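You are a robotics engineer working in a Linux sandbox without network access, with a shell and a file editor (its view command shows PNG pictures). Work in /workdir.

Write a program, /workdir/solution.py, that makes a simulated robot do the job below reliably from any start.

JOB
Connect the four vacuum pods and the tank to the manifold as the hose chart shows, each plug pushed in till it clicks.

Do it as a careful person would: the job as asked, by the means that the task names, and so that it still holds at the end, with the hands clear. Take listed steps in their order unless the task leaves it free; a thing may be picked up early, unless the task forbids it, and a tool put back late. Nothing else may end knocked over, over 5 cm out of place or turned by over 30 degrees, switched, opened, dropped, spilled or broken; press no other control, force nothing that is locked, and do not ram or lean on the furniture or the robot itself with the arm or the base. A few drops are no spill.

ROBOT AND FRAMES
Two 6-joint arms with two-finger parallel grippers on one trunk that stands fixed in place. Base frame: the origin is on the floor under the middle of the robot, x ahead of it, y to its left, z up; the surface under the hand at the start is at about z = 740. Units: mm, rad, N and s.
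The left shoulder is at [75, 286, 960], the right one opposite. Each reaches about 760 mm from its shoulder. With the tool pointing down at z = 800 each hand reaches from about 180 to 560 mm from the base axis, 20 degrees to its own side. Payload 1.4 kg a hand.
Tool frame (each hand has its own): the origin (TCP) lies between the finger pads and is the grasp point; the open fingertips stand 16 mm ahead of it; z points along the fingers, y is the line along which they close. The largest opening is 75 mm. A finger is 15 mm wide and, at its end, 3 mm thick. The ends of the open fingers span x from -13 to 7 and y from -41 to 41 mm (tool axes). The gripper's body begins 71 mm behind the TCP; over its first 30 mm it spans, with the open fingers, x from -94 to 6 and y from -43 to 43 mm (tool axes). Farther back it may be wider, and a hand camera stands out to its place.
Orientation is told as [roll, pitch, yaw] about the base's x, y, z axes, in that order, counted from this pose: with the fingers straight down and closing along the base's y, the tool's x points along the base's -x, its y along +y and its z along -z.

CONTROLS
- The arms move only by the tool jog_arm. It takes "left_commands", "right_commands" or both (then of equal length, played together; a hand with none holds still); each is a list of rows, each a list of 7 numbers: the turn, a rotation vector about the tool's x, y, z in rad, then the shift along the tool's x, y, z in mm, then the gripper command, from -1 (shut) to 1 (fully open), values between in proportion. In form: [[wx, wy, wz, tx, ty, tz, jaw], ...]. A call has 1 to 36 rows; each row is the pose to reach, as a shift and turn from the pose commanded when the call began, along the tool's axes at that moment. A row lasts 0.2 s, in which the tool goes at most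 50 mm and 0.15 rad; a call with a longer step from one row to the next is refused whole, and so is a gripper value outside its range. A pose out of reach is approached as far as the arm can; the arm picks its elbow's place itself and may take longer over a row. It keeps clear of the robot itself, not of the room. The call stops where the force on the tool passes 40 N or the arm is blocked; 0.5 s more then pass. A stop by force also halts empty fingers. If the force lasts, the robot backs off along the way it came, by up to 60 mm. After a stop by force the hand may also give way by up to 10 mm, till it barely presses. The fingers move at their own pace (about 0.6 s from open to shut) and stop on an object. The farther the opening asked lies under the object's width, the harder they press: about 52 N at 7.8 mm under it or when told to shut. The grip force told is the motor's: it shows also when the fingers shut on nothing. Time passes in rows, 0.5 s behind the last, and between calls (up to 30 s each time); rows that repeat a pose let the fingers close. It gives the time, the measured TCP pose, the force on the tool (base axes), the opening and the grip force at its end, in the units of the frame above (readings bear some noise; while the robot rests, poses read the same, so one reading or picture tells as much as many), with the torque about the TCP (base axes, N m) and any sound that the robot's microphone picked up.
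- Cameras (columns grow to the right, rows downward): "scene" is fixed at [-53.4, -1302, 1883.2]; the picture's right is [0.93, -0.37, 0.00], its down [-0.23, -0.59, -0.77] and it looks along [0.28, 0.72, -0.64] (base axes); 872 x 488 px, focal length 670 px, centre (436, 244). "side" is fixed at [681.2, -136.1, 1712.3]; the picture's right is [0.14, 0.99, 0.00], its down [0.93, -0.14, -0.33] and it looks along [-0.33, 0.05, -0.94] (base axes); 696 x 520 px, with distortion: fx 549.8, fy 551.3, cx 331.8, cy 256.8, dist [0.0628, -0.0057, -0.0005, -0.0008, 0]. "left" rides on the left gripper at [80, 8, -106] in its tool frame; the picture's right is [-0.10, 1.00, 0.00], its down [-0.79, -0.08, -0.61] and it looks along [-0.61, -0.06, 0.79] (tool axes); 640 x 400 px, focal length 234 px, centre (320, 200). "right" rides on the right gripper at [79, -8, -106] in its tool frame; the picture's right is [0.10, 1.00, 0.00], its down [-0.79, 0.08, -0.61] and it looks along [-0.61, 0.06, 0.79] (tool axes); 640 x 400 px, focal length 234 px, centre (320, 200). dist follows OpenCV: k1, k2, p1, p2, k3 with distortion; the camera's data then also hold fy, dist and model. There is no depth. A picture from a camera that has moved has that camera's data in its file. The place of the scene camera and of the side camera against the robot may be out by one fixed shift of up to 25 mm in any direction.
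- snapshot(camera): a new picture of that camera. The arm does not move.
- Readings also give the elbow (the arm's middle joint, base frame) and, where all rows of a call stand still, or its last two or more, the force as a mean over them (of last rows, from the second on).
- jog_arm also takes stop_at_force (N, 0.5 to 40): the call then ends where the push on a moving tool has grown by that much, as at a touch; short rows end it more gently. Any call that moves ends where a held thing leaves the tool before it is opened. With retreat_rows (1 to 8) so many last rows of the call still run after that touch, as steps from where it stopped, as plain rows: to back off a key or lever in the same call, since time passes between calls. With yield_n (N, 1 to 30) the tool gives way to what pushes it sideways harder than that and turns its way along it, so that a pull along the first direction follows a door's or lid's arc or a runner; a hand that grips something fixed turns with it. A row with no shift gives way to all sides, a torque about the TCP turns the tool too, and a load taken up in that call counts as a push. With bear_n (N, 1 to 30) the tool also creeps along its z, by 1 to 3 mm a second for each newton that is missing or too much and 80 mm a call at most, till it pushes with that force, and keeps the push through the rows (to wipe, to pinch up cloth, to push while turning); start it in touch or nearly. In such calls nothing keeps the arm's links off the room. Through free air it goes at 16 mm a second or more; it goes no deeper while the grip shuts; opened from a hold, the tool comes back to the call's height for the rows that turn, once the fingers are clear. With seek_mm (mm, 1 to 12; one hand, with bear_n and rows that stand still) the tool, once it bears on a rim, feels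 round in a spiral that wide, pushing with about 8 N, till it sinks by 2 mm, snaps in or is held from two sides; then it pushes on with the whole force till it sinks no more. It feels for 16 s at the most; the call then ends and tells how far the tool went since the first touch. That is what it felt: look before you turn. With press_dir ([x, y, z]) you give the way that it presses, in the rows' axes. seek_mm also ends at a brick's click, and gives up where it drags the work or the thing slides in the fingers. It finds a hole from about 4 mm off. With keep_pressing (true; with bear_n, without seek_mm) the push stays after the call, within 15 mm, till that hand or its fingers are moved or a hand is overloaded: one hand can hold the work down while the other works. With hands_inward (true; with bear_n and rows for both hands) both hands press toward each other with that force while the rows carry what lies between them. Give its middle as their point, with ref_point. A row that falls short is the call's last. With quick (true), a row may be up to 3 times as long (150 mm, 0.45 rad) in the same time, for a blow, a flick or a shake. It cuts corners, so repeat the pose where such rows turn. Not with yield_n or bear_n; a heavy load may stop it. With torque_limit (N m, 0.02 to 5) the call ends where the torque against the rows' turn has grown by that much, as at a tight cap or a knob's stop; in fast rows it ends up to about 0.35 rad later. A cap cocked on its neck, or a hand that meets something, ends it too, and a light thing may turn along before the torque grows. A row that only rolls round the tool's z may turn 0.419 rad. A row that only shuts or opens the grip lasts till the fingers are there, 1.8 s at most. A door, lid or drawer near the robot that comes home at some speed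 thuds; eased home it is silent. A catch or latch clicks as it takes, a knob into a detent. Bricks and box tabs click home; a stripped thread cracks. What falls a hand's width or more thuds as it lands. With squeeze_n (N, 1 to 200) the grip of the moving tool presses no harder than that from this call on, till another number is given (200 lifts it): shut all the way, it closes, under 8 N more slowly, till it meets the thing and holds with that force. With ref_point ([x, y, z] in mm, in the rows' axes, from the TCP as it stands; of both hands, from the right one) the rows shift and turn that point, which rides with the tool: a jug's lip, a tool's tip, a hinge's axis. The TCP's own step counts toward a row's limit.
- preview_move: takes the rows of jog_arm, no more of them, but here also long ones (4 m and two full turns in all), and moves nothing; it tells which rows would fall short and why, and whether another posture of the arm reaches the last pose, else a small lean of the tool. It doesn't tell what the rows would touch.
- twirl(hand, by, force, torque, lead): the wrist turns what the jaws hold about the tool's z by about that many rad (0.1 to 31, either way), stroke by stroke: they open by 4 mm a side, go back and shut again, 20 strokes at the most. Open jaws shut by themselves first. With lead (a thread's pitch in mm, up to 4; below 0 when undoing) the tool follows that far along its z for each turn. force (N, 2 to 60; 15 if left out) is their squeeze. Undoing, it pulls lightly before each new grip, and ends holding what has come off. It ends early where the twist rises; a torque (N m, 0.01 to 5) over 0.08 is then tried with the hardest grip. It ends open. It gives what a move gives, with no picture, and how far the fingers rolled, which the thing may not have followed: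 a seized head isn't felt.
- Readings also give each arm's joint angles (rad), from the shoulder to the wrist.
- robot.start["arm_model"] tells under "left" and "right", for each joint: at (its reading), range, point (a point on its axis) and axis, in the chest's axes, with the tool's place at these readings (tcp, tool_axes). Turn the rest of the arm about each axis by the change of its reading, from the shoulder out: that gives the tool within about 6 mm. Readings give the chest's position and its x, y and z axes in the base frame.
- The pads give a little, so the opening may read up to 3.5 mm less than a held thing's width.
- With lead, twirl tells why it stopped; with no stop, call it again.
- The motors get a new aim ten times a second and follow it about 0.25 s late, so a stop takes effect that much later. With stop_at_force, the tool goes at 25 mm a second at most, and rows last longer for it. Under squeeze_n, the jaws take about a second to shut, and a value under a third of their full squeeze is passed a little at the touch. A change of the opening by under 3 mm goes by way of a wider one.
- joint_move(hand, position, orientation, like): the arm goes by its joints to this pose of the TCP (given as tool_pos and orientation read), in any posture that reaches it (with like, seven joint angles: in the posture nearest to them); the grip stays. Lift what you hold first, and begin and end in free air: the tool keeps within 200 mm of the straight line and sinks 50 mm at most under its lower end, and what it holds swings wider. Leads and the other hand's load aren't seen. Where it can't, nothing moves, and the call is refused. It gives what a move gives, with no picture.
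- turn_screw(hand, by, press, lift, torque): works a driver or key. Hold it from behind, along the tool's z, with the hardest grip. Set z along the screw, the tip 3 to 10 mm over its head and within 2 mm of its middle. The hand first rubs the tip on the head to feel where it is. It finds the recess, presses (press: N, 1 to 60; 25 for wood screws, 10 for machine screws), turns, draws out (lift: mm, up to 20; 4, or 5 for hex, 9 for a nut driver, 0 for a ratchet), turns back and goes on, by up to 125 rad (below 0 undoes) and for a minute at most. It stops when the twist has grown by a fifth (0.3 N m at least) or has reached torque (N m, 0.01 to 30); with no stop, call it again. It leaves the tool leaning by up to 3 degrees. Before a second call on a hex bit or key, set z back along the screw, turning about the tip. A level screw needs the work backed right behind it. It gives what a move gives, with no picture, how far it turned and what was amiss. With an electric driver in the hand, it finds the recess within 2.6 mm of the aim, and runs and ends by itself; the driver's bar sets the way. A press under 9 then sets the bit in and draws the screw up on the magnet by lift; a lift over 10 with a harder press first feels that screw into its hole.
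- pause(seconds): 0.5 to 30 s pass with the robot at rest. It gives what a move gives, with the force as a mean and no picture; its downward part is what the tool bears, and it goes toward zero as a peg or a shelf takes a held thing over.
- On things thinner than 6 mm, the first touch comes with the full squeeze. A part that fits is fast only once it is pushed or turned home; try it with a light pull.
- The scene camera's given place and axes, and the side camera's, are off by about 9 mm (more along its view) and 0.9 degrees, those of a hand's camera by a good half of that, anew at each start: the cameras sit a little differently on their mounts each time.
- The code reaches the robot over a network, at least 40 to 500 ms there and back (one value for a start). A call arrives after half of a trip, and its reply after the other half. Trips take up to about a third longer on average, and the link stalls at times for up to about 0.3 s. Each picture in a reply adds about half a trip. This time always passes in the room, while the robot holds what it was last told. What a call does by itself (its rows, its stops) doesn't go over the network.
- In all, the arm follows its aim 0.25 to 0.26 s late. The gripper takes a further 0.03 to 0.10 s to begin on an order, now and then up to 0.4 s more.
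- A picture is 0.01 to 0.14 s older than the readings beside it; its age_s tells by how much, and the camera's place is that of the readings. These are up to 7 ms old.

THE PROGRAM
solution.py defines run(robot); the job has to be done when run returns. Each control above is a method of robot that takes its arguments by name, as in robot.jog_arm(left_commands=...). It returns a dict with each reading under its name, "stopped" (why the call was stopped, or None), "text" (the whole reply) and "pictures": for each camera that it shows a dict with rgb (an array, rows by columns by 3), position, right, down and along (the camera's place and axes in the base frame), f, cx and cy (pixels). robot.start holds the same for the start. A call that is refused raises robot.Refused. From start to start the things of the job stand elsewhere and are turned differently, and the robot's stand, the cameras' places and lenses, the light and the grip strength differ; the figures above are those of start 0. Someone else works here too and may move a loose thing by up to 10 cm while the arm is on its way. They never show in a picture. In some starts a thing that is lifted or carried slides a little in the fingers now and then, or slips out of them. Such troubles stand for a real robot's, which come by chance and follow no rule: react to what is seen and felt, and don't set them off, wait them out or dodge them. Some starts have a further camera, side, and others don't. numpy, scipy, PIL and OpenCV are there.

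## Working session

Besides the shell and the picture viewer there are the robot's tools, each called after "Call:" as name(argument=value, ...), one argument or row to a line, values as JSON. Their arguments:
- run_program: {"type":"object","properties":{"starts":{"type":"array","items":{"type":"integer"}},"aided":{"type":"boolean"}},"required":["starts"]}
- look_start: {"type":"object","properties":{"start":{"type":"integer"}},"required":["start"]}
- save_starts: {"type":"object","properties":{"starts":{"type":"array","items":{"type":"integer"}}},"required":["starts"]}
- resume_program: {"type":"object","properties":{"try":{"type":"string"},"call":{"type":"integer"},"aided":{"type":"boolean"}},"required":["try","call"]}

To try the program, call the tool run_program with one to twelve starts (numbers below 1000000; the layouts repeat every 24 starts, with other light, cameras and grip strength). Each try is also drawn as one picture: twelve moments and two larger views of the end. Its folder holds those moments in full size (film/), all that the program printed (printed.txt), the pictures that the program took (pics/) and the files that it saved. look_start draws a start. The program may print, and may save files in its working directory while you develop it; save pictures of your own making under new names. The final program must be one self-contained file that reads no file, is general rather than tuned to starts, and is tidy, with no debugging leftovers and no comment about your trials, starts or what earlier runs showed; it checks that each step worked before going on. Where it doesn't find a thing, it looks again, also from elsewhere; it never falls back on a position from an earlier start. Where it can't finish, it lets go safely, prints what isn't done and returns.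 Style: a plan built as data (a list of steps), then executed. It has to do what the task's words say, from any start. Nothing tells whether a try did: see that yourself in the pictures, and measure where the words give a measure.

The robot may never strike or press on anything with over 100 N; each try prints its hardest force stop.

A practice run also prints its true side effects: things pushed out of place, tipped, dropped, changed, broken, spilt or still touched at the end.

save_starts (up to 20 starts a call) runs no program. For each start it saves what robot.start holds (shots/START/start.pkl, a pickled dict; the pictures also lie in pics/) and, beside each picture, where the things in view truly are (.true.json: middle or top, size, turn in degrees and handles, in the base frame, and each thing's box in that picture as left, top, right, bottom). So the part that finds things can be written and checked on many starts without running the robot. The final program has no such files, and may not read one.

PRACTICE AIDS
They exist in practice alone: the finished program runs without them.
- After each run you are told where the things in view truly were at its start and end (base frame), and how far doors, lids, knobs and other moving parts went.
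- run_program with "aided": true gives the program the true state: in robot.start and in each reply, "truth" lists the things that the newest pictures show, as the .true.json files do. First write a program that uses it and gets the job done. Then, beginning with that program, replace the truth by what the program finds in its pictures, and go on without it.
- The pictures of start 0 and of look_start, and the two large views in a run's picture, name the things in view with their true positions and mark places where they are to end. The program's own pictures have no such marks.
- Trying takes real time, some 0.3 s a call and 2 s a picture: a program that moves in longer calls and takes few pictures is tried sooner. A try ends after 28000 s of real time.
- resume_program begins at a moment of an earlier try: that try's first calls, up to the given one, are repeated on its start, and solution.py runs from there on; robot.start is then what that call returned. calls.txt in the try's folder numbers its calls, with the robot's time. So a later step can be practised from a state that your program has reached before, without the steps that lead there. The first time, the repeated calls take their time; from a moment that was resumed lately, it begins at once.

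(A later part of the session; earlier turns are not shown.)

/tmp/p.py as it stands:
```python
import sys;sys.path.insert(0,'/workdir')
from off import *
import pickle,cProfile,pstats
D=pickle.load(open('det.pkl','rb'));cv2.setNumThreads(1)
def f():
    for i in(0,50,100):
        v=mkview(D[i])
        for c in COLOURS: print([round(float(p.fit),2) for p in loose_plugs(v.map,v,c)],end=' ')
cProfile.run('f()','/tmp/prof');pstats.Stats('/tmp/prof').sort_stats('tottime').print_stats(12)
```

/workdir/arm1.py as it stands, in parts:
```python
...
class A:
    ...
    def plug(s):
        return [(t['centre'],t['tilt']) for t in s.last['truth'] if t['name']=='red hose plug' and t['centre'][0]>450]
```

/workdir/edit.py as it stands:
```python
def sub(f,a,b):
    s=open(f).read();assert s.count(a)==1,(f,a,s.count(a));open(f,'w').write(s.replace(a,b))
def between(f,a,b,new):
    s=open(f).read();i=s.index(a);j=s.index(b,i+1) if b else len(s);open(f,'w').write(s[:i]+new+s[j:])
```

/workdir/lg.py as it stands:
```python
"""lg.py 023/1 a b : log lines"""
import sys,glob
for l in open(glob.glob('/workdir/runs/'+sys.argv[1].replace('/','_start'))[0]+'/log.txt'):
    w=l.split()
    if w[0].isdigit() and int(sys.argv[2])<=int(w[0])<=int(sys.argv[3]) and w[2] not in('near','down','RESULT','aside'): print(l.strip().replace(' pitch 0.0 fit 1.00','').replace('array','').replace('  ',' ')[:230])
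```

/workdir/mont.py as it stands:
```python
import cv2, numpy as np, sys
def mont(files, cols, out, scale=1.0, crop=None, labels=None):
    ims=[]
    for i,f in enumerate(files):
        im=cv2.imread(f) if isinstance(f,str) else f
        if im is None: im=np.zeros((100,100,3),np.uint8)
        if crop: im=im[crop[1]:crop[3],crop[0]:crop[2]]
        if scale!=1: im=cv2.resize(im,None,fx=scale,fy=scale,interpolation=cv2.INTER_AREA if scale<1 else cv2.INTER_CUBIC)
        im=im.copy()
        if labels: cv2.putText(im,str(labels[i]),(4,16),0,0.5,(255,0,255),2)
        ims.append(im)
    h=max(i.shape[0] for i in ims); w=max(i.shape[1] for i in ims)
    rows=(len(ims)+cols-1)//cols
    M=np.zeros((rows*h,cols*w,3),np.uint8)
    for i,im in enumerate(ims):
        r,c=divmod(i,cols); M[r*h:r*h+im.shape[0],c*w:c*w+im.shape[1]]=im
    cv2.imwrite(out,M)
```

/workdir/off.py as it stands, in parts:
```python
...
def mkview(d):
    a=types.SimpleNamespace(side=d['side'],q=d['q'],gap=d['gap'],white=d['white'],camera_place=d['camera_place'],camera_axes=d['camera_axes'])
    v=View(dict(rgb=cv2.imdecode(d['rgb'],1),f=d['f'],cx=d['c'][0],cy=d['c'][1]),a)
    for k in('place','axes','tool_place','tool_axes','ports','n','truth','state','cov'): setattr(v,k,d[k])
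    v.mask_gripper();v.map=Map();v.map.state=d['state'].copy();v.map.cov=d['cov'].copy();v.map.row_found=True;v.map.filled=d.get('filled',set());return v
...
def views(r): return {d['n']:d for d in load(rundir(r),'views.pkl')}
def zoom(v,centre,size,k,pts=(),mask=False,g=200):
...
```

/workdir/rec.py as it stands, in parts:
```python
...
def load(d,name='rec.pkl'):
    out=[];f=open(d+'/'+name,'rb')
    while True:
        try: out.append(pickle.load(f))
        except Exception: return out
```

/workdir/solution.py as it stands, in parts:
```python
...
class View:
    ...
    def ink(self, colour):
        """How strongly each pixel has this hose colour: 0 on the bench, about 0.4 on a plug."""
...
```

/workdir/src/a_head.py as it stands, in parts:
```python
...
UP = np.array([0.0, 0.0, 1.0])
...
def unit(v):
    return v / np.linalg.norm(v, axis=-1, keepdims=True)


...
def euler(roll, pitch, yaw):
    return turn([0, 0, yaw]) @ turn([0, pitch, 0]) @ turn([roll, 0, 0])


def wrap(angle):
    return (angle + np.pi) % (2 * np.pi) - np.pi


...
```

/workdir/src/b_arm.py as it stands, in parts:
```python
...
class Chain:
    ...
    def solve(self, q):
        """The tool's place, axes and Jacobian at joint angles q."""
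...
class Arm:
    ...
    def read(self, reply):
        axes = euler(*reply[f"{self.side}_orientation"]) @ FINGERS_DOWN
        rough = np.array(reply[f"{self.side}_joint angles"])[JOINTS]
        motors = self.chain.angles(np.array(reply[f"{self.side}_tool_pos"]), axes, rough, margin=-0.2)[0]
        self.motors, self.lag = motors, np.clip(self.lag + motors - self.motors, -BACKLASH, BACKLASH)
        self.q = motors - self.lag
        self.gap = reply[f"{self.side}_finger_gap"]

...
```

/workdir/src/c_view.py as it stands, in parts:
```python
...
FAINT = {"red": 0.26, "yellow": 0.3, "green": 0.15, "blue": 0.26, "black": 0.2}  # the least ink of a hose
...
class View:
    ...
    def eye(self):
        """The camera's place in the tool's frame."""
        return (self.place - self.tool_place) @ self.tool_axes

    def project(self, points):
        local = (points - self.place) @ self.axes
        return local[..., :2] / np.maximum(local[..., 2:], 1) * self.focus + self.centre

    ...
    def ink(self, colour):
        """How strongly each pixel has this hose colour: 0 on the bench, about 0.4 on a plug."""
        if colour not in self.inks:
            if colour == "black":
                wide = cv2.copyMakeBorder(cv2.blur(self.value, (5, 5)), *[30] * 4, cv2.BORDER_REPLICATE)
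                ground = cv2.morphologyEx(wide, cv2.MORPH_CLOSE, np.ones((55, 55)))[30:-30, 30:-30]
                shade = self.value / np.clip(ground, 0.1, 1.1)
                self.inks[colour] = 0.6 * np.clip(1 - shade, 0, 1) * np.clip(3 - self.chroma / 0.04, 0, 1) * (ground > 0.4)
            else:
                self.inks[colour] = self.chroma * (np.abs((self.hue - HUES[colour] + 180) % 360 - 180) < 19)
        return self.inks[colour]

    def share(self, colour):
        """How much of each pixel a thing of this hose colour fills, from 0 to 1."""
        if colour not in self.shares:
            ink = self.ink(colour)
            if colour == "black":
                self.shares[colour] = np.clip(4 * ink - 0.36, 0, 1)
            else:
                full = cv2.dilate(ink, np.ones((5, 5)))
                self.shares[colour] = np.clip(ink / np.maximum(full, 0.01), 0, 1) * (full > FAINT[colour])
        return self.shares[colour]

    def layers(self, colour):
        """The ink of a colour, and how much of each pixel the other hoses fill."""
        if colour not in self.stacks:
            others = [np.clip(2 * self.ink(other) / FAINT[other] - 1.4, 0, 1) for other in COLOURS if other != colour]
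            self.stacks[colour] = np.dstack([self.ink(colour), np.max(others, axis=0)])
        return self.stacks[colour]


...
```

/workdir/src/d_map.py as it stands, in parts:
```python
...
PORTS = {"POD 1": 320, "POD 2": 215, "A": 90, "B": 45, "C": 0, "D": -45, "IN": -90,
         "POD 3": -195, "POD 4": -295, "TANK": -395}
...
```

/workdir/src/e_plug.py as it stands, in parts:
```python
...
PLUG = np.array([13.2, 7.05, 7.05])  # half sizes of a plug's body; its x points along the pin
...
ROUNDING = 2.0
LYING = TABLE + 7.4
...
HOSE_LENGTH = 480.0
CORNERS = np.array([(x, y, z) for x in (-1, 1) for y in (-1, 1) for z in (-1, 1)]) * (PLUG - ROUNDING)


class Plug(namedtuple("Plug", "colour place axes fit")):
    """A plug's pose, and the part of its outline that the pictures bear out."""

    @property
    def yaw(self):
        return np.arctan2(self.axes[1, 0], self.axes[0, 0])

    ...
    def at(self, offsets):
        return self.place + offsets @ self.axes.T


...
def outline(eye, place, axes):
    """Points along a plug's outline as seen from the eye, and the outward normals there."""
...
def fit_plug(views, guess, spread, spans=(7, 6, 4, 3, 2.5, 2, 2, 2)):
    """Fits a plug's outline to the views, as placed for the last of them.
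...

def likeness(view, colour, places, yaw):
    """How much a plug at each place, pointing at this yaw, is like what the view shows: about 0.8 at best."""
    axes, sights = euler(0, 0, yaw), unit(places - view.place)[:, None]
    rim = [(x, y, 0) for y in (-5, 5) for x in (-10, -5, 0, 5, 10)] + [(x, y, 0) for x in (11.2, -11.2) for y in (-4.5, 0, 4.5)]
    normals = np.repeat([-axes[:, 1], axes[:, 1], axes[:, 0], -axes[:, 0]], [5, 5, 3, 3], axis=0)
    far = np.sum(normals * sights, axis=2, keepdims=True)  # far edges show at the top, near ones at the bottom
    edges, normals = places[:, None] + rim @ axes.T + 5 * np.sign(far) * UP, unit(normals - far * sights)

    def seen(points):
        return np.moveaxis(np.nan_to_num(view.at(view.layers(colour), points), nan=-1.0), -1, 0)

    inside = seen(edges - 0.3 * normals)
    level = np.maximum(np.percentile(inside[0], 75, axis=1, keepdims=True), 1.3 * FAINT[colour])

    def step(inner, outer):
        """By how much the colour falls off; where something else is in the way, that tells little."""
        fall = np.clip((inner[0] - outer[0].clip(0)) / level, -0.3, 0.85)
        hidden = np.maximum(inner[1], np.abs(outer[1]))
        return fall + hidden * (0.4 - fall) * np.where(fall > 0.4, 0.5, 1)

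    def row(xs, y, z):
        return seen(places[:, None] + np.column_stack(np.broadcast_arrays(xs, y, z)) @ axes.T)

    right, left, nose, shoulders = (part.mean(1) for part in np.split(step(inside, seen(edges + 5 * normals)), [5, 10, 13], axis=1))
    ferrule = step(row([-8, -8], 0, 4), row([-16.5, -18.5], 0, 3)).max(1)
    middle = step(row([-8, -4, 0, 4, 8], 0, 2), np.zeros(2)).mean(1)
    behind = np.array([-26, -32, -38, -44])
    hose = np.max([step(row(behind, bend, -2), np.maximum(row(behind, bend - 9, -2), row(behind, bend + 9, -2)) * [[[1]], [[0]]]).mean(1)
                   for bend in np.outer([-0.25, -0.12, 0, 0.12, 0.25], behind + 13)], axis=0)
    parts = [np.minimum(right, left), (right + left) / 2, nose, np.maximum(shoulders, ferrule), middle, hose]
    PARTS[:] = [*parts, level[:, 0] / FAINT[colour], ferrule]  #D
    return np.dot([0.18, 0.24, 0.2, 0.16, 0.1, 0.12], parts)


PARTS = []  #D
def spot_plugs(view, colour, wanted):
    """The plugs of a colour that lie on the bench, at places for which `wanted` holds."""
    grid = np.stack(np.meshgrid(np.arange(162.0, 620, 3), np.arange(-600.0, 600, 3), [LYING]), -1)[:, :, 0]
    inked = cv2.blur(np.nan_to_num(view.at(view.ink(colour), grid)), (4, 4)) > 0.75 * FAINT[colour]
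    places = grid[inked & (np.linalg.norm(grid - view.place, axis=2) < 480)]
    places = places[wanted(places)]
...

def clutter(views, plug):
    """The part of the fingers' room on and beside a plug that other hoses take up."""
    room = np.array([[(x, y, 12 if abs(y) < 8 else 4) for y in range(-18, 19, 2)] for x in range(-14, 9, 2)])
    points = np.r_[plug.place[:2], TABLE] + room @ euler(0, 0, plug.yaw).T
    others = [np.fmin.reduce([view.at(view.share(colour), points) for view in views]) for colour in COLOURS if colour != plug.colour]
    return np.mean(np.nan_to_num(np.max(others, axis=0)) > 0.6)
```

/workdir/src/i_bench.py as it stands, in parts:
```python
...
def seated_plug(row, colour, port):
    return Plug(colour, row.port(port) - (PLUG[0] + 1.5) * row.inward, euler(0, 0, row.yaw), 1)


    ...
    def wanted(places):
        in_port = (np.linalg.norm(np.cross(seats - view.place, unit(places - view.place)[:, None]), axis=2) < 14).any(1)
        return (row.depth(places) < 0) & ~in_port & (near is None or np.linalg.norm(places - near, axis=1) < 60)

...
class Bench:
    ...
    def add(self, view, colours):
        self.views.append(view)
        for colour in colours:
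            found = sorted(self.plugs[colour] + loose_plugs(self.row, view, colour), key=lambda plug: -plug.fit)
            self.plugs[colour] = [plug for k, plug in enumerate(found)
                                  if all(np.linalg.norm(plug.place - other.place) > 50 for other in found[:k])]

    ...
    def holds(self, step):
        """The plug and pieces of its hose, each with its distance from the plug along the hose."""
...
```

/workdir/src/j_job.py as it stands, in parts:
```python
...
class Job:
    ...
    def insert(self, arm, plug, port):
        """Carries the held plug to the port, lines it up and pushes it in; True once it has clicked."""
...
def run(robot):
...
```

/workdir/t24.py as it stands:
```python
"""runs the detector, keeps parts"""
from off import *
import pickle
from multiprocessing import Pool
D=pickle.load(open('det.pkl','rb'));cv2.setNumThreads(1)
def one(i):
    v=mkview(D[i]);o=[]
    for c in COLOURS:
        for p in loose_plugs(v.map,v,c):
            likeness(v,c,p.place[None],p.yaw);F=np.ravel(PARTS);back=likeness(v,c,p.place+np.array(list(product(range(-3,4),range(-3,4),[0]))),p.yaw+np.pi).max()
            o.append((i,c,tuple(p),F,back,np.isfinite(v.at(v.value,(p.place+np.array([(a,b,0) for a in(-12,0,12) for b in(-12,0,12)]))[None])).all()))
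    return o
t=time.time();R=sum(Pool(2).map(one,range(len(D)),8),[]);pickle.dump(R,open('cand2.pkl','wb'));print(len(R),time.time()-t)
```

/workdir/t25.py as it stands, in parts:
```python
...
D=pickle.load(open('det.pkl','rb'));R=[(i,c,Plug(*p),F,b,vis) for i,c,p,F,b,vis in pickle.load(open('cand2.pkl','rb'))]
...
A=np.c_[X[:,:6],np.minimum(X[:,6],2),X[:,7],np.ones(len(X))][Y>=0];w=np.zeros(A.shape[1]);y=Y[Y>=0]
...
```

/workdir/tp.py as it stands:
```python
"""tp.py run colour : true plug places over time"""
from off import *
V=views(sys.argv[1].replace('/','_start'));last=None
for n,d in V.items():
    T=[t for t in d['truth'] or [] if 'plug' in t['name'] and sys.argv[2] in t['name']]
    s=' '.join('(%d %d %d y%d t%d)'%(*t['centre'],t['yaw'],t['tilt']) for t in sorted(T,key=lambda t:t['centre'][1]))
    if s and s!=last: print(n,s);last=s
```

```bash
cd /workdir && cat > /tmp/e3.py <<'E'
import sys;sys.path.insert(0,'/workdir')
from edit import *
between('src/e_plug.py','def likeness(','def clutter(','''def likeness(view, colour, places, yaw):
    """How like the view a plug at each place, pointing at this yaw, would be: about 0.8 at best."""
    axes, sights = euler(0, 0, yaw), unit(places - view.place)[:, None]
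    normals = RIM_NORMALS @ axes.T
    far = np.sum(normals * sights, axis=2, keepdims=True)  # far edges show at the top, near ones at the bottom
    rim, normals = RIM @ axes.T + 5 * np.sign(far) * UP, unit(normals - far * sights)
    offsets = [rim - 0.3 * normals, rim + 5 * normals, *(np.tile(part @ axes.T, (len(places), 1, 1)) for part in (SPINE, TRAIL))]
    seen = np.nan_to_num(view.at(view.layers(colour), places[:, None] + np.hstack(offsets)), nan=-1.0).transpose(2, 0, 1)
    inside, outside, body, ferrule, trail = np.split(seen, np.cumsum([len(RIM), len(RIM), 5, 2]), axis=2)
    level = np.maximum(np.sort(inside[0])[:, -5, None], 1.3 * FAINT[colour])

    def step(inner, outer):
        """By how much the colour falls off; where something else is in the way, that tells little."""
        fall = np.clip((inner[0] - np.maximum(outer[0], 0)) / level, -0.3, 0.85)
        return fall + np.maximum(inner[1], np.abs(outer[1])) * (0.4 - fall) * np.where(fall > 0.4, 0.5, 1)

    right, left, nose, shoulders = (part.mean(1) for part in np.split(step(inside, outside), [5, 10, 13], axis=1))
    rays = np.split(trail, 9, axis=2)
    hose = np.max([step(rays[k], [np.maximum(rays[k - 2][0], rays[k + 2][0]), 0]).mean(1) for k in range(2, 7)], axis=0)
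    rear = np.maximum(shoulders, step(body[..., :1], ferrule).max(1))
    parts = [np.minimum(right, left), (right + left) / 2, nose, rear, step(body, [0, 0]).mean(1), hose]
    PARTS[:] = [*parts, level[:, 0] / FAINT[colour], shoulders]  #D
    return np.dot([0.18, 0.24, 0.2, 0.16, 0.1, 0.12], parts)


PARTS = []  #D
def spot_plugs(view, colour, wanted):
    """The likeliest plugs of a colour that lie on the bench, at places for which `wanted` holds."""
    grid = np.stack(np.meshgrid(np.arange(162.0, 600, 4), np.arange(-600.0, 600, 4), [LYING]), -1)[:, :, 0]
    inked = cv2.blur(np.nan_to_num(view.at(view.ink(colour), grid)), (3, 3)) > 0.75 * FAINT[colour]
    places = grid[inked & (np.linalg.norm(grid - view.place, axis=2) < 480)]
    places = places[wanted(places)]
    if not len(places):
        return []
    yaws = np.arange(-9, 9) * np.pi / 9
    scores = np.array([likeness(view, colour, places, yaw) for yaw in yaws])
    plugs = []
    while scores.max() > 0.42 and len(plugs) < 3:
        yaw, place = (values[k] for values, k in zip((yaws, places), np.unravel_index(scores.argmax(), scores.shape)))
        scores[:, np.linalg.norm(places - place, axis=1) < 30] = 0
        near = place + list(product(range(-3, 4), range(-3, 4), [0]))
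        fine = {trial: likeness(view, colour, near, trial) for trial in yaw + np.add.outer([0, np.pi], np.linspace(-0.24, 0.24, 7)).ravel()}
        yaw = max(fine, key=lambda trial: fine[trial].max())
        plugs.append(Plug(colour, near[fine[yaw].argmax()], euler(0, 0, yaw), fine[yaw].max()))
    return [plug for plug in plugs if plug.fit > 0.45]


''')
sub('src/e_plug.py','''* (PLUG - ROUNDING)


class Plug(''','''* (PLUG - ROUNDING)
# Points by which a plug is known: on its flanks and ends, along body and ferrule, and where its hose may run.
RIM = np.array([(x, y, 0) for y in (-5, 5) for x in (-10, -5, 0, 5, 10)] + [(x, y, 0) for x in (11.2, -11.2) for y in (-4.5, 0, 4.5)])
RIM_NORMALS = np.repeat([(0, -1, 0), (0, 1, 0), (1, 0, 0), (-1, 0, 0)], [5, 5, 3, 3], axis=0)
SPINE = np.array([(x, 0, 3) for x in (-8, -4, 0, 4, 8, -16.5, -18.5)])
TRAIL = np.array([(x, y, -2) for y in np.linspace(-16, 16, 9) for x in (-28, -35, -42)])


class Plug(''')
E
python /tmp/e3.py;OMP_NUM_THREADS=1 timeout 100 python /tmp/p.py | sed 's#/nix.*/##' | cut -c1-200 | grep -v '^$' | head -7; OMP_NUM_THREADS=1 timeout 500 python t24.py && python t25.py
```

```text
[0.82, 0.83, 0.47] [0.83, 0.52, 0.52] [0.82] [0.79, 0.47] [0.73, 0.56, 0.53] [0.82, 0.5, 0.53] [0.84, 0.61, 0.56] [0.76, 0.55, 0.56] [0.61, 0.59, 0.54] [0.74, 0.64, 0.61] [0.79, 0.59, 0.57] [0.8, 0.51
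         409309 function calls in 3.132 seconds
   Ordered by: internal time
   List reduced from 180 to 12 due to restriction <12>
   ncalls  tottime  percall  cumtime  percall filename:lineno(function)
      872    0.477    0.001    2.913    0.003 <string>:728(likeness)
      908    0.422    0.000    0.422    0.000 <string>:212(project)
7011 216.26434302330017
[(1, 1238), (0, 4649), (-1, 46)]
minside sides nose rear middle hose level ferrule [  7.57  16.01  13.33   1.90   3.57   0.51   3.89   2.13 -33.10] fn,fp 41 14
0.45 fn 0 fp 4649 black 1086
0.5 fn 0 fp 4009 black 922
0.55 fn 10 fp 2450 black 576
0.6 fn 29 fp 634 black 203
0.65 fn 80 fp 27 black 22
0.7 fn 180 fp 1 black 1
```

View /workdir/v/a.png

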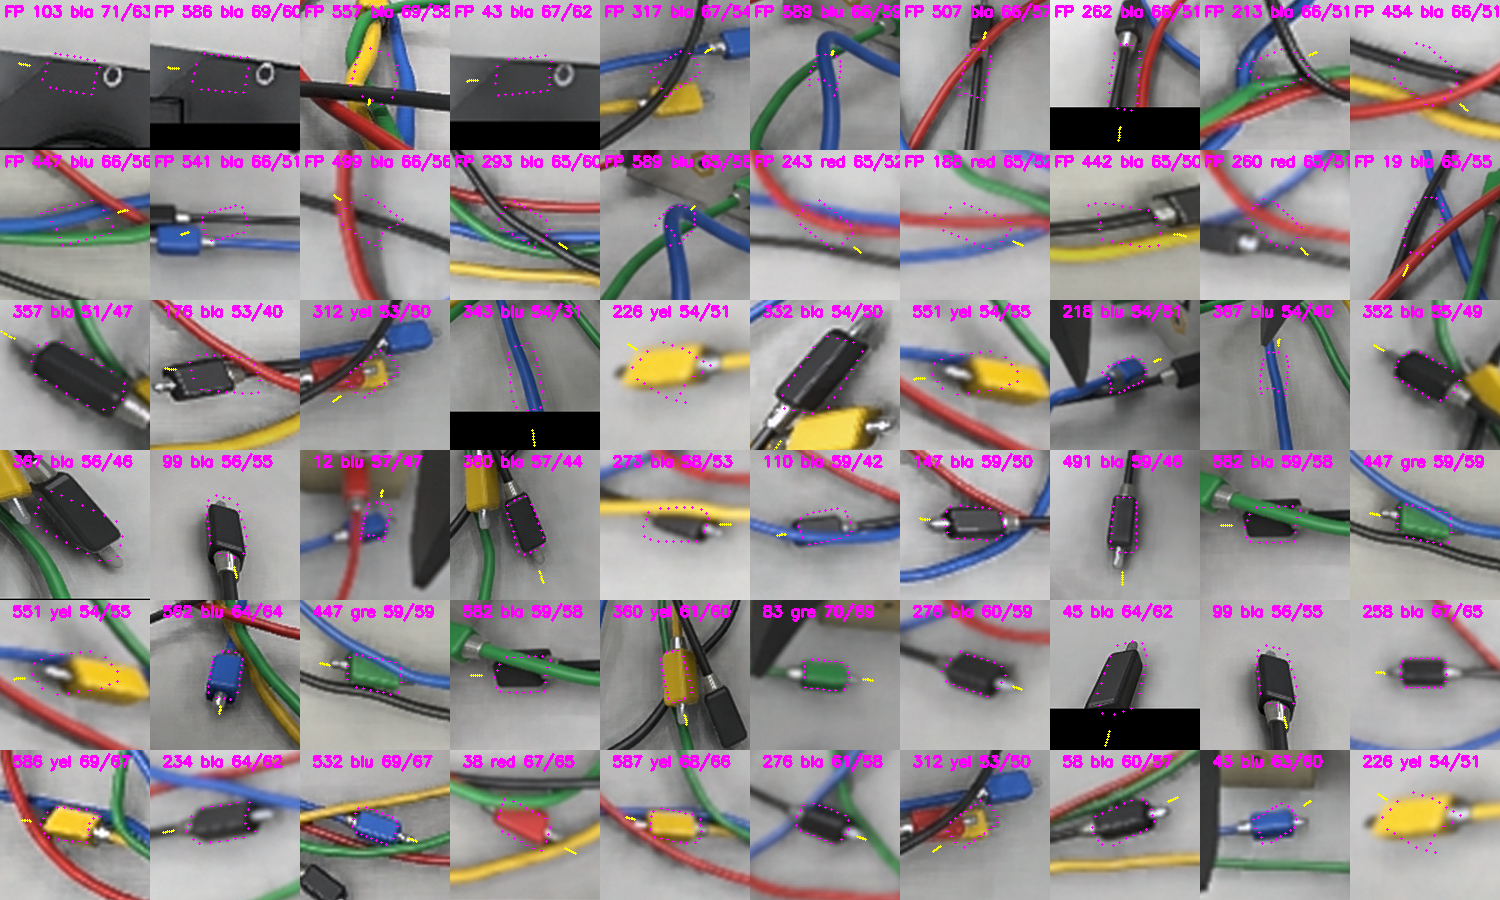

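```bash
cd /workdir && cat > t26.py <<'E'
"""tuning on the hard candidates"""
exec(open('t25.py').read().split("A=np.c_")[0])
from multiprocessing import Pool
cv2.setNumThreads(1)
J=[j for j in range(len(S)) if Y[j]==1 and(S[j]<.72 or j%8==0) or Y[j]==0 and S[j]>.6]
by={}
for j in J: by.setdefault(K[j][0],[]).append(j)
def one(i):
    v=mkview(D[i]);o=[]
    for j in by[i]:
        _,c,p,b=K[j];near=p.place+np.array(list(product(range(-4,5,1),range(-4,5,1),[0])));B=[]
        for y in p.yaw+np.add.outer([0,np.pi],np.linspace(-.2,.2,5)).ravel():
            s=likeness(v,c,near,y);k=s.argmax();B.append((s[k],np.array(PARTS)[:,k],y,near[k]))
        s,F,y,pl=max(B,key=lambda b:b[0]);o.append((j,s,F,y,pl,min(max(b[0] for b in B[:5]),max(b[0] for b in B[5:]))))
    return o
O=sum(Pool(2).map(one,by),[]);J=np.array([o[0] for o in O]);y=Y[J];s=np.array([o[1] for o in O]);F=np.array([o[2] for o in O]);blk=np.array([K[j][1]=='black' for j in J])
F[:,6]=np.minimum(F[:,6],2.2);A=np.c_[F,blk,np.ones(len(F))];w=np.zeros(A.shape[1])
for _ in range(30): p=1/(1+np.exp(-A@w));w+=np.linalg.solve(A.T@(A*(p*(1-p))[:,None])+.01*np.eye(len(w)),A.T@(y-p)-.01*w)
print('minside sides nose rear middle hose level shoulders black',w,'fn,fp',((A@w<0)&(y==1)).sum(),((A@w>0)&(y==0)).sum())
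print([(th,int(((s<th)&(y==1)).sum()),int(((s>th)&(y==0)).sum())) for th in(.45,.5,.525,.55,.575,.6,.65)],'flipped',sum(abs(wrap(o[3]-K[o[0]][2].yaw))>1.5 for o in O if Y[o[0]]==1))
ims=[];lab=[]
for sel,order in((y==0,-s),(y==1,s)):
    seen=set();n=0
    for k in np.argsort(order):
        if not sel[k]: continue
        i,c,p,b=K[J[k]];p=Plug(c,O[k][4],euler(0,0,O[k][3]),0);key=(D[i]['run'],c,tuple(np.round(p.place/30)))
        if key in seen: continue
        seen.add(key);n+=1
        if n>20: break
        v=mkview(D[i]);sc=v.focus/np.linalg.norm(p.place-v.place);W=int(100*sc)
        im=zoom(v,v.project(p.place),(W,W),150/W,pts=[(v.project(outline(v.place,p.place,p.axes)[0][::3]),(255,0,255)),(v.project(p.at([24,0,0])+np.outer(range(6),p.axes[:,0])),(0,255,255))])
        ims.append(cv2.resize(im,(150,150))[::-1,::-1].copy());lab.append(f"{'FP' if y[k]==0 else ''} {i} {c[:3]} {s[k]*100:.0f}/{O[k][5]*100:.0f}")
mont(ims,10,'v/a.png',labels=lab)
E
python - <<'E'
from edit import *
f='src/e_plug.py'
sub(f,"level = np.maximum(np.sort(inside[0])[:, -5, None], 1.3 * FAINT[colour])","level = np.maximum(np.sort(body[0])[:, -2, None], 1.5 * FAINT[colour])")
sub(f,"rim - 0.3 * normals, rim + 5 * normals","rim, rim + 5.5 * normals")
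sub(f,"[0.18, 0.24, 0.2, 0.16, 0.1, 0.12]","[0.18, 0.3, 0.26, 0.1, 0.08, 0.08]")
sub('src/c_view.py','self.inks[colour] = 0.6 * np.clip(1 - shade, 0, 1) *','self.inks[colour] = np.clip(0.8 - shade, 0, 0.45) *')
sub('src/c_view.py','np.clip(4 * ink - 0.36, 0, 1)','np.clip(2.4 * ink + 0.12, 0, 1) * (ink > 0)')
E
time OMP_NUM_THREADS=1 python t26.py
```

```text
[(1, 1238), (0, 4649), (-1, 46)]
minside sides nose rear middle hose level shoulders black [  2.53  11.26  12.70   2.56   4.07  -0.52   2.65   2.58  -2.28 -25.32] fn,fp 34 10
[(0.45, 2, 607), (0.5, 8, 504), (0.525, 12, 340), (0.55, 19, 179), (0.575, 34, 70), (0.6, 58, 34), (0.65, 109, 2)] flipped 18
real	0m24.223s
user	0m40.102s
sys	0m4.003s
```

View /workdir/v/a.png

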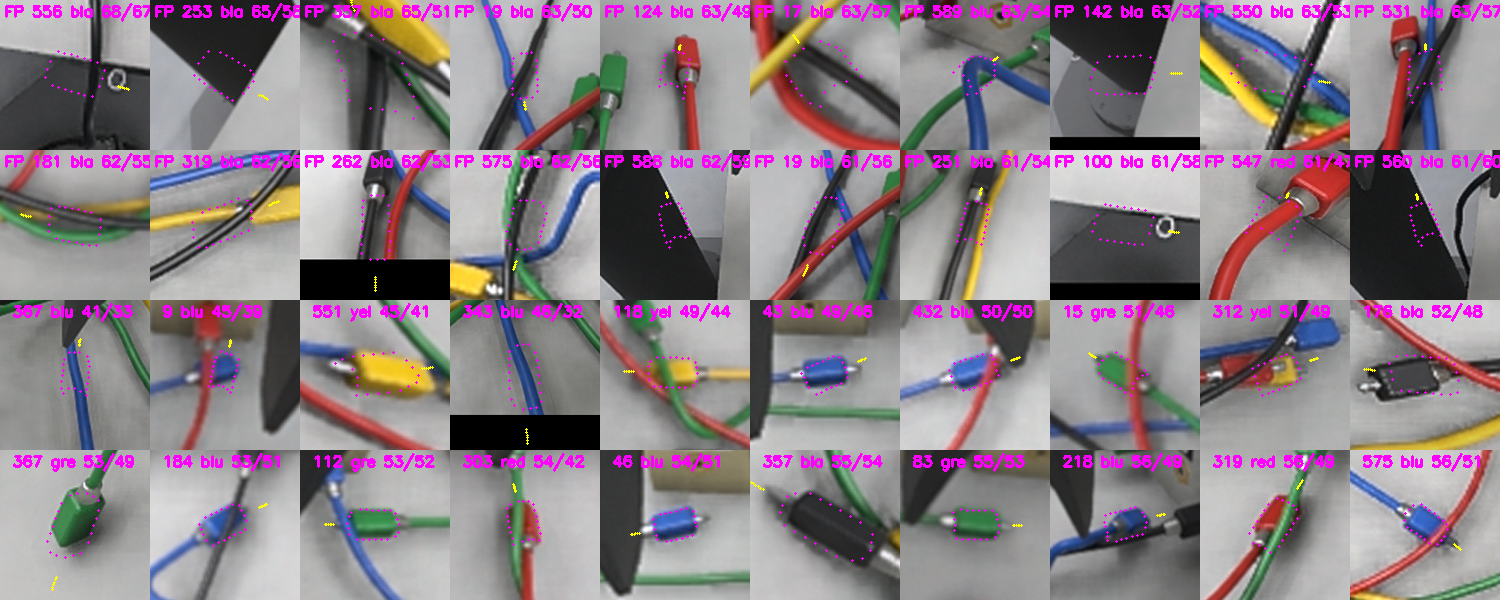

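```bash
cd /workdir && cat > t27.py <<'E'
"""seated plugs' true depth over time"""
from off import *
for r in sorted(glob.glob(f'runs/{sys.argv[1]}_*')):
    V=views(r[5:]);H={}
    d=V[max(V)];x,y=d['state'][36:38];X=min((420,470,520),key=lambda k:abs(k-x));y-=x*d['state'][38]
    for n,d in V.items():
        for t in d['truth'] or []:
            c=t['centre']
            if 'plug' in t['name'] and abs(c[2]-771)<3 and X-22<c[0]<X-10:
                k=(t['name'][:3],int(round(c[1]/5)*5));h=H.setdefault(k,[])
                if not h or abs(h[-1][1]-(c[0]-X))>1: h.append((n,int(c[0]-X)))
    print(r[5:],'; '.join(f'{k[0]}{k[1]} '+' '.join('%d:%d'%a for a in h) for k,h in H.items() if any(b[1]<-14 for b in h[1:]) or h[-1][1]<-14))
E
python t27.py 022; python t27.py 023; grep -h "HEARD" runs/02[23]*/log.txt | grep -v "snap$" | awk '{print $4,$5,$6}' | sort | uniq -c
```

```text
022_start0 
022_start1 bla-420 116:-15
022_start2 
022_start3 
022_start4 
022_start5 red115 114:-13 185:-17
023_start0 
023_start1 bla-420 157:-13 240:-15
023_start10 gre-270 40:-13 102:-15
023_start14 gre75 84:-13 144:-16; bla-320 107:-15
023_start17 
023_start20 
023_start3 gre-270 37:-13 309:-15
023_start5 red200 428:-21
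      2 pop  
      3 pop, pop 
      3 thud, thud 
```

```bash
cd /workdir && grep -h -B1 "resync" runs/023*/log.txt | grep -v '^--' | cut -c1-110 | awk '/resync/{if(prev!~/resync/)print prev " ==> " $3,$4,$5,$6,$7,$8,$9,$10,$11} {prev=substr($0,1,45)}' | head -50; grep -h STOPPED runs/023*/log.txt | cut -c1-200 | head -20
```

```text
160 232 gap 6.00 ==> resync right [ -7.0 22.5 -0.0 -83.4 33.9 -23.4]
163 239 RESULT TANK True False ==> resync right [ 5.3 1.9 -24.8 52.8 21.7 -4.7]
168 249 high black [ 363.9 -475.5  747.8] yaw ==> resync right [-2.0 -0.7 -7.8 11.5 42.0 -0.6] 
170 251 low black [ 364.0 -475.4  747.1] yaw  ==> resync right [ -4.4 -1.7 -5.8 13.3 42.7 -19.5]
176 260 aside ['IN', 'TANK'] [ 515.0 -464.8   ==> resync right [ -5.1 -15.7 -13.9 54.6 8.5 -37.6]
179 263 slit False 1 [ 515.0 -464.8  771.0] b ==> resync right [ -1.7 -19.9 -10.8 54.5 30.0 -21.6]
180 264 near 22 [-1.5  0.8  1.2] REL -22 1 3  ==> resync right [ -0.8 -12.2 -15.9 45.4 34.4 -18.9]
181 265 near 13 [ 0.5 -0.7  1.1] REL -11 0 2  ==> resync right [ 1.1 -10.4 -12.5 41.1 37.6 -15.9]
184 271 push [ 6.9 -0.2 -0.1] snap REL 8 0 -1 ==> resync right [ -2.8 -7.3 -13.8 40.6 27.6 -31.4]
186 274 RESULT TANK True True ==> resync right [ 3.1 -13.1 -24.2 53.6 17.9 -24.0]
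209 307 RESULT IN True True ==> resync right [ 2.0 9.8 -18.9 41.3 27.0 -3.2]
219 323 gap 5.10 ==> resync right [ -0.6 30.6 19.0 -55.1 -19.7 14.9]
222 330 RESULT POD 1 True False ==> resync right [ -0.6 76.9 -98.5 73.9 -1.6 2.9]
225 334 MOVE yellow POD 1 left Plug yellow [3 ==> resync right [ 11.3 31.2 -44.8 41.2 19.1 5.0]
245 362 RESULT POD 1 True True ==> resync right [ 18.2 10.8 -40.8 36.1 40.1 9.7]
268 395 RESULT B True True ==> resync right [ 17.8 16.0 -47.4 39.9 36.0 12.2]
155 246 RESULT TANK True True ==> resync right [-11.6 4.0 -20.8 50.8 -22.3 -3.5] 
175 276 slit True 4 [ 423.7 -111.7  771.0] bl ==> resync right [ -6.8 -16.7 -12.9 41.1 -16.2 -1.2]
182 289 RESULT IN True True ==> resync right [-11.2 -16.3 -16.3 44.5 -12.6 10.6] 
215 341 gap 6.70 ==> resync right [ -3.1 -0.2 5.5 -81.0 -6.1 22.7]
216 344 MISS [('right', array([294.0, -33.9,  ==> resync right [ 3.2 8.2 7.9 7.1 -66.0 17.6]
218 347 RESULT D True False ==> resync right [ -1.8 -9.6 -19.7 57.6 -23.2 8.5]
221 350 seen yellow (271 -343 -79 0.98)  ==> resync right [ -5.3 8.0 -35.5 44.6 -16.5 -8.2]
227 357 MOVE blue D left Piece blue [273.5 -9 ==> resync right [ -8.8 6.4 -30.8 49.6 12.3 -7.3]
235 374 MISS [('left', array([271.8,  75.1, 7 ==> resync left [ -1.7 2.6 14.7 146.6 57.4 -11.2]
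238 378 RESULT D True False ==> resync right [ -8.9 20.1 -50.0 51.6 -1.7 -3.7]
241 383 MOVE blue D right Plug blue [368.8 -7 ==> resync right [ 1.5 23.6 -45.4 33.7 4.3 11.1]
244 389 RESULT D False False ==> resync right [ -2.6 -8.3 -27.0 66.2 3.0 14.6]
247 392 MOVE blue D right Plug blue [366.9 -7 ==> resync left [-25.4 -29.9 45.3 -54.5 -34.8 -18.0] 
250 398 RESULT D False False ==> resync right [ -5.3 -8.8 -22.7 47.2 2.2 16.2]
253 400 MOVE blue D right Plug blue [367.4 -7 ==> resync right [-11.7 21.6 -48.4 37.2 -22.3 -10.5] 
256 407 RESULT D False False ==> resync right [ -1.3 -6.1 -20.4 43.3 1.3 18.2]
259 410 MOVE blue D left Piece blue [300.8 -6 ==> resync left [-23.1 -21.6 34.0 -45.2 -34.1 -9.0] 
261 415 high blue [305.2 -59.7 745.0] yaw -66 ==> resync left [ -4.1 -21.6 24.0 -43.2 -15.0 -15.8]
263 417 low blue [305.2 -59.7 745.0] yaw -66. ==> resync left [ -4.9 -7.3 10.3 -50.0 4.0 4.1]
266 422 gap 4.60 ==> resync left [-11.1 9.6 12.3 -86.7 44.8 -10.7] 
287 460 RESULT D False False ==> resync right [ 1.6 -1.4 -33.1 47.9 0.3 14.9]
303 487 gap 4.30 ==> resync right [ -5.2 32.0 -23.2 -40.5 8.0 13.2]
306 495 RESULT POD 1 True False ==> resync right [ -5.2 69.4 -173.0 122.6 1.4 11.7]
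309 496 seen yellow (283 309 71 1.00)  ==> resync right [-808.5 -623.0 482.4 574.2 -90.6 142.6] 
312 502 seen yellow (283 309 71 1.00)  ==> resync right [-86.3 10.1 -10.4 82.8 13.3 -28.1] 
315 505 MOVE blue D left Piece blue [291.7 -7 ==> resync right [-59.3 12.5 -28.6 65.7 38.5 -36.2] 
318 514 RESULT D False False ==> resync right [-42.3 23.8 -45.3 44.9 24.4 -32.7] 
321 516 MOVE yellow POD 1 left Plug yellow [2 ==> resync right [-41.4 6.7 -2.3 26.0 13.6 -21.7] 
341 551 RESULT POD 1 True True ==> resync right [-44.1 26.1 -38.1 40.2 20.9 -31.6] 
344 554 MOVE yellow B left Plug yellow [ 241. ==> resync right [-45.8 6.0 -0.5 26.5 18.5 -28.5] 
364 588 RESULT B True True ==> resync right [-47.4 30.1 -51.2 50.3 26.3 -35.6] 
370 598 RESULT D False False ==> resync right [-31.8 -17.9 22.8 41.5 6.7 -12.7] 
373 600 MOVE blue D right Piece blue [ 351.7  ==> resync right [-47.8 -0.5 0.5 37.4 0.7 -20.8] 
379 611 MOVE blue D right Piece blue [ 352.6  ==> resync right [-45.0 -1.8 1.0 37.3 3.3 -17.3] 
153 242 STOPPED stopped in row 4 (right hand): the force on the tool passed its limit at 44 N (the readings are from after the stop); the commanded pose is now the measured one [array([ 404.6, -415.8,
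307 496 STOPPED [('left hand out of reach, approached as far as the arm can', 'row 3 (row 3: the arm would meet the other arm; short by 32.0 mm and 0.017 rad)')] [array([277.7, 159.6, 893.5,   0.9,   
92 160 STOPPED stopped in row 1 (right hand): the force on the tool passed its limit at 40 N (the readings are from after the stop); the commanded pose is now the measured one [array([ 349.8, -148.2, 
165 288 STOPPED stopped in row 4 (right hand): the held thing left the tool; the commanded pose is now the measured one [array([282.8,  58.6, 798.2,   1.5,   0.5,  -0.0])]
250 452 STOPPED stopped in row 3 (left hand): the force on the tool passed its limit at 55 N (the readings are from after the stop); the commanded pose is now the measured one [array([245.9, 205.7, 77
373 701 STOPPED [('left hand out of reach, approached as far as the arm can', 'row 5 (row 5: the arm would meet the other arm; short by 5.0 mm and 0.0 rad)')] [array([282.7,  44.1, 903.9,   2.5,   0.1
197 259 STOPPED stopped in row 10 (right hand): the force on the tool passed its limit at 40 N (the readings are from after the stop); the commanded pose is now the measured one [array([ 439.3, -477.3
225 298 STOPPED [('right hand out of reach, approached as far as the arm can', "row 3 (row 3: the arm would meet the robot's body; short by 4.0 mm and 0.0 rad)")] [array([225.9,  17.3, 788.8,   1.8,  
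197 307 STOPPED stopped in row 5 (left hand): the force on the tool passed its limit at 40 N (the readings are from after the stop); the commanded pose is now the measured one [array([435.6, 131.2, 78
156 258 STOPPED stopped in row 7 (right hand): the force on the tool passed its limit at 40 N (the readings are from after the stop); the commanded pose is now the measured one [array([ 392.8, -171.2,
238 434 STOPPED [('right hand out of reach, approached as far as the arm can', "row 16 (row 16: the arm would meet the robot's body; short by 15.0 mm and 0.035 rad)")] [array([205.5, -30.6, 867.4,   1
238 382 STOPPED [('right hand out of reach, approached as far as the arm can', "row 6 (row 6: the arm would meet the robot's body; short by 9.0 mm and 0.0 rad)")] [array([ 211.6, -204.7,  793.5,    1.
```

```bash
cd /workdir && python lg.py 023/17 166 226 | cut -c1-190 | grep -v "near [0-9]\|resync"; python tp.py 023/17 black | tail -12; python tv.py 023/17:165,221 023/10:225,244,326 023/14:84,130,156 023/20:83,119,161,201
```

```text
166 214 seen yellow (216 16 102 0.95) (257 -496 -94 0.87); black (224 146 76 0.93) (285 -366 -73 0.67)
166 214 moves [('IN', 19.7, 26, ''), ('TANK', 1.8, 26, ''), ('B', 32.9, 28, '')]
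166 214 MOVE black TANK right Plug black [ 285.2 -365.6 747.3] yaw -72.7 pitch -0.8 fit 0.67
168 219 high black [ 287.3 -376.7 747.6] yaw -73.8 pitch -0.5 fit 0.50 (0.7330382858376184, 0, 0, False)
170 221 low black [ 287.6 -378.2 745.4] yaw -73.6 pitch -0.6 fit 0.46 0.00 TRUE 298 -360 748 t87
173 225 gap 14.30
174 225 grip black [-0.5 0.0 15.6] yaw -180.0 pitch 43.2 fit 0.46 -> black [ 1.8 0.8 13.7] yaw 180.0 pitch 43.4 fit 0.36 -3.86
179 232 slit True 2 [ 454.3 -478.7 771.0] black [6.5 0.7 7.4] yaw 180.0 pitch 44.2 fit 0.27 [-47.4 -0.5 -5.0] REL -52 -2 -5 t90
184 240 push [ 7.5 0.3 -0.5] REL 3 0 0 t90
185 243 push [ 7.8 0.8 -0.4] REL 3 0 0 t90
191 249 slit True 1 [ 454.3 -478.7 771.0] black [ 7.3 -0.1 6.2] yaw 180.0 pitch 44.2 fit 0.29 [-43.1 -1.2 -7.2] REL -46 -2 -7 t91
196 257 push [ 6.2 0.1 -0.2] REL 3 0 0 t90
197 259 STOPPED stopped in row 10 (right hand): the force on the tool passed its limit at 40 N (the readings are from after the stop); the commanded pose is now the measured one [([ 439.3, -
197 259 push [6.9 0.8 0.0] REL 3 0 -1 t91
203 265 slit True 1 [ 454.4 -478.7 771.0] black [ 8.0 -0.1 5.1] yaw 180.0 pitch 44.2 fit 0.28 [-43.2 -0.7 -7.0] REL -45 -2 -8 t90
208 273 push [5.7 0.7 0.4] REL 3 0 0 t90
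209 276 push [6.0 0.3 0.5] REL 3 0 0 t90
214 284 HEARD thud, thud
216 284 seen yellow (220 18 101 0.93) (235 -500 -100 0.68) OUT black z7 black z8
219 288 seen yellow (220 18 101 0.93) (235 -500 -100 0.68) OUT black z7 black z8
222 291 seen yellow (233 -495 -100 0.97) (220 18 101 0.93) OUT black z7 black z8
222 291 moves [('B', 32.7, 29, ''), ('POD 1', 4.0, 29, 'lay')]
222 291 MOVE yellow POD 1 right Plug yellow [219.7 18.2 747.2] yaw 101.2 pitch 0.4 fit 0.93 TO yellow [324.1 240.1 750.4] yaw 51.6
224 297 high yellow [222.3 28.5 747.8] yaw 100.6 pitch 0.1 fit 0.81 (0.5, 0, 0, False)
225 298 STOPPED [('right hand out of reach, approached as far as the arm can', "row 3 (row 3: the arm would meet the robot's body; short by 4.0 mm and 0.0 rad)")] [([225.9, 17.3, 788.8,  1.8
94 (299 -360 748 y-71 t87) (251 157 747 y115 t90)
97 (298 -360 748 y-72 t87) (250 155 747 y59 t90)
142 (298 -360 748 y-72 t87) (225 150 747 y47 t90)
174 (298 -360 748 y-88 t87) (225 150 747 y54 t90)
176 (381 -430 809 y-93 t90) (199 -8 747 y13 t90)
179 (396 -472 767 y-95 t90) (196 -50 747 y27 t90)
188 (387 -435 807 y-166 t91) (195 -65 747 y-7 t90)
191 (402 -472 765 y-159 t91) (191 -70 747 y26 t90)
200 (389 -434 804 y-177 t91) (184 -77 748 y74 t92)
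203 (403 -472 764 y-113 t90) (180 -80 747 y24 t90)
215 (185 -378 8 y-134 t91) (68 -363 8 y-170 t91)
216 (393 -411 7 y147 t90) (67 -362 8 y-174 t90)
```

View /workdir/v/a.png

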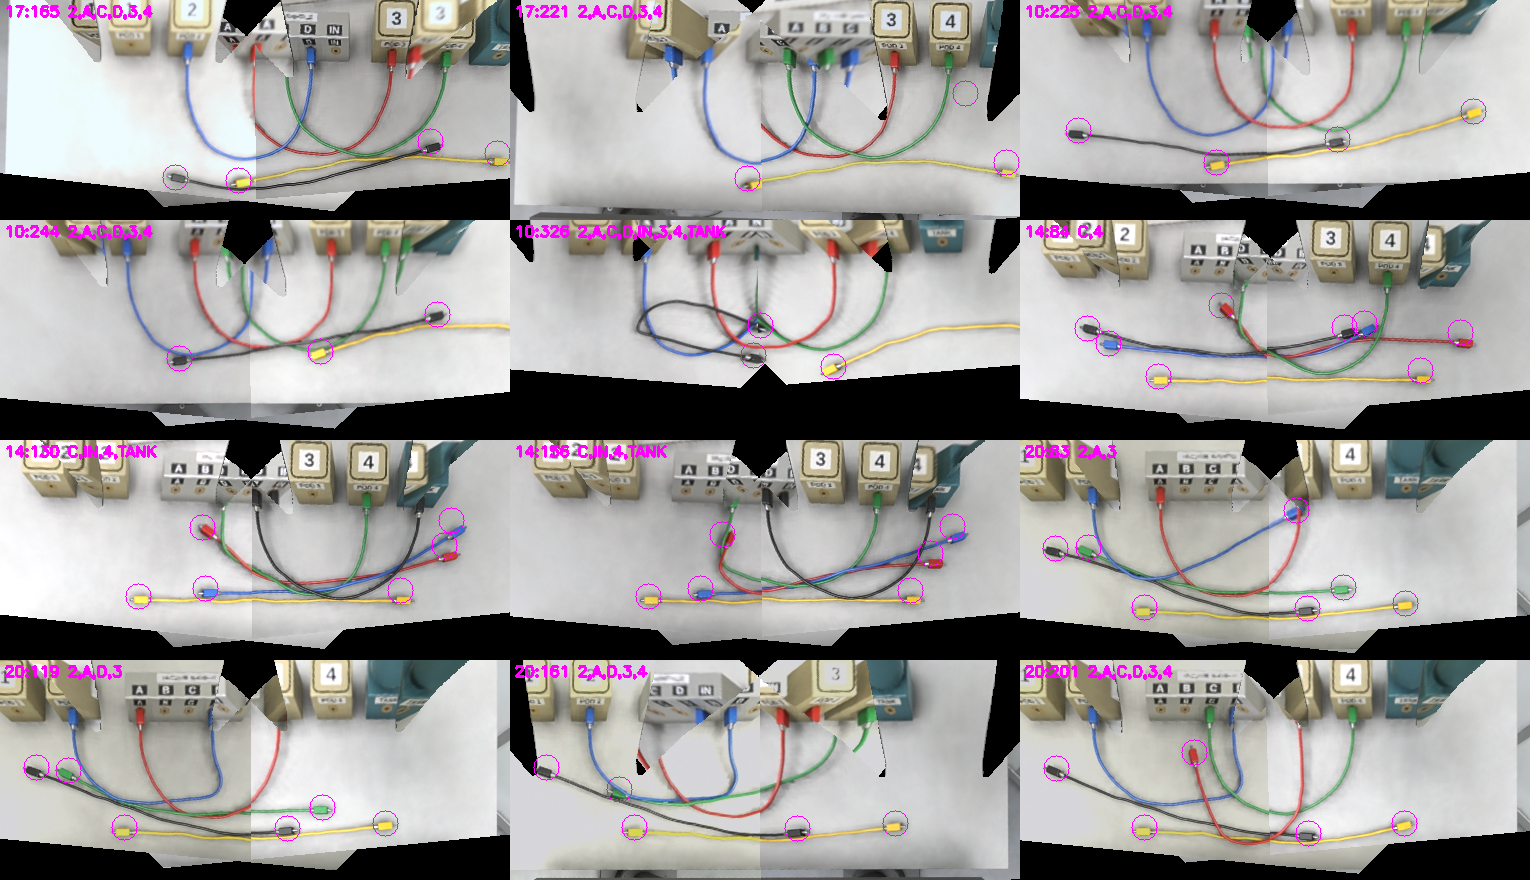

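```bash
cd /workdir && cat > t28.py <<'E'
"""depth of seated plugs from views"""
from off import *
import pickle
D=pickle.load(open('det.pkl','rb'));CH={'A':'red','POD 3':'red','B':'yellow','POD 1':'yellow','C':'green','POD 4':'green','D':'blue','POD 2':'blue','IN':'black','TANK':'black'}
E=[]
for i,d in enumerate(D):
    if len(d['filled'])<6 or d['gap']<70: continue
    v=mkview(d);x,y=d['state'][36:38];X=min((420,470,520),key=lambda k:abs(k-x));o=[]
    for p in d['filled']:
        s=seated_plug(v.map,CH[p],p)
        if np.linalg.norm(s.place-v.place)>520 or not np.isfinite(v.at(v.value,s.at(CORNERS*1.5)[None])).all(): continue
        T=[t['centre'] for t in d['truth'] if t['name']==CH[p]+' hose plug' and np.linalg.norm(np.array(t['centre'])-s.place)<45 and t['centre'][2]>765]
        f=fit_plug([v],s,[6,3,.3,.03,.03,.03],spans=(6,4,3,2,2));o.append((p,(f.place-s.place)@v.map.inward,f.fit,T[0][0]-X+13.5 if T else np.nan,np.linalg.norm(s.place-v.place)))
    if len(o)>=3:
        med=np.median([a[1] for a in o]);E+=[(d['run'],d['n'],a[0],a[1],a[1]-med,*a[2:]) for a in o]
for p in PORTS:
    a=np.array([e[3:] for e in E if e[2]==p and np.isfinite(e[6])])
    if len(a): print(p,len(a),'abs err %.1f+-%.1f rel %.1f+-%.1f max %.1f fit %.2f min %.2f'%((a[:,0]-a[:,3]).mean(),(a[:,0]-a[:,3]).std(),(a[:,1]-a[:,3]).mean(),(a[:,1]-a[:,3]).std(),np.abs(a[:,1]-a[:,3]).max(),a[:,2].mean(),a[:,2].min()))
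print([(e[0],e[1],e[2],round(float(e[4]),1),round(float(e[5]),2),float(e[6])) for e in E if not e[6]>-2][:30])
E
python t28.py
```

```text
POD 1 12 abs err -0.8+-2.1 rel 0.6+-1.1 max 2.5 fit 0.80 min 0.70
POD 2 38 abs err -2.1+-1.5 rel -1.0+-1.4 max 4.2 fit 0.86 min 0.41
A 53 abs err -0.2+-1.5 rel 0.9+-1.0 max 3.4 fit 0.81 min 0.49
B 10 abs err -0.9+-1.9 rel 0.7+-1.1 max 3.3 fit 0.82 min 0.63
C 59 abs err -1.4+-1.6 rel 0.1+-1.0 max 2.7 fit 0.71 min 0.27
D 41 abs err -1.7+-1.4 rel -0.6+-0.7 max 4.0 fit 0.76 min 0.53
IN 29 abs err -1.1+-2.0 rel 1.0+-2.2 max 5.9 fit 0.37 min 0.08
POD 3 42 abs err -1.0+-1.1 rel 0.3+-0.9 max 2.4 fit 0.89 min 0.77
POD 4 38 abs err -2.9+-1.5 rel -1.4+-1.4 max 5.6 fit 0.77 min 0.42
TANK 23 abs err 1.2+-2.3 rel 3.2+-2.4 max 7.0 fit 0.36 min 0.16
[('023/10', 326, 'IN', 1.9, 0.08, nan), ('023/10', 326, 'TANK', 0.6, 0.18, nan), ('023/10', 340, 'IN', 0.6, 0.1, nan), ('023/20', 202, 'A', 1.0, 0.0, nan), ('023/20', 215, 'A', 0.9, 0.0, nan), ('023/20', 238, 'A', 0.2, 0.0, nan), ('023/20', 261, 'A', 0.0, 0.0, nan), ('023/20', 284, 'A', 1.5, 0.0, nan), ('023/5', 323, 'IN', 0.4, 0.13, nan), ('023/5', 336, 'IN', 1.0, 0.1, nan), ('023/5', 338, 'IN', 2.7, 0.13, nan)]
```

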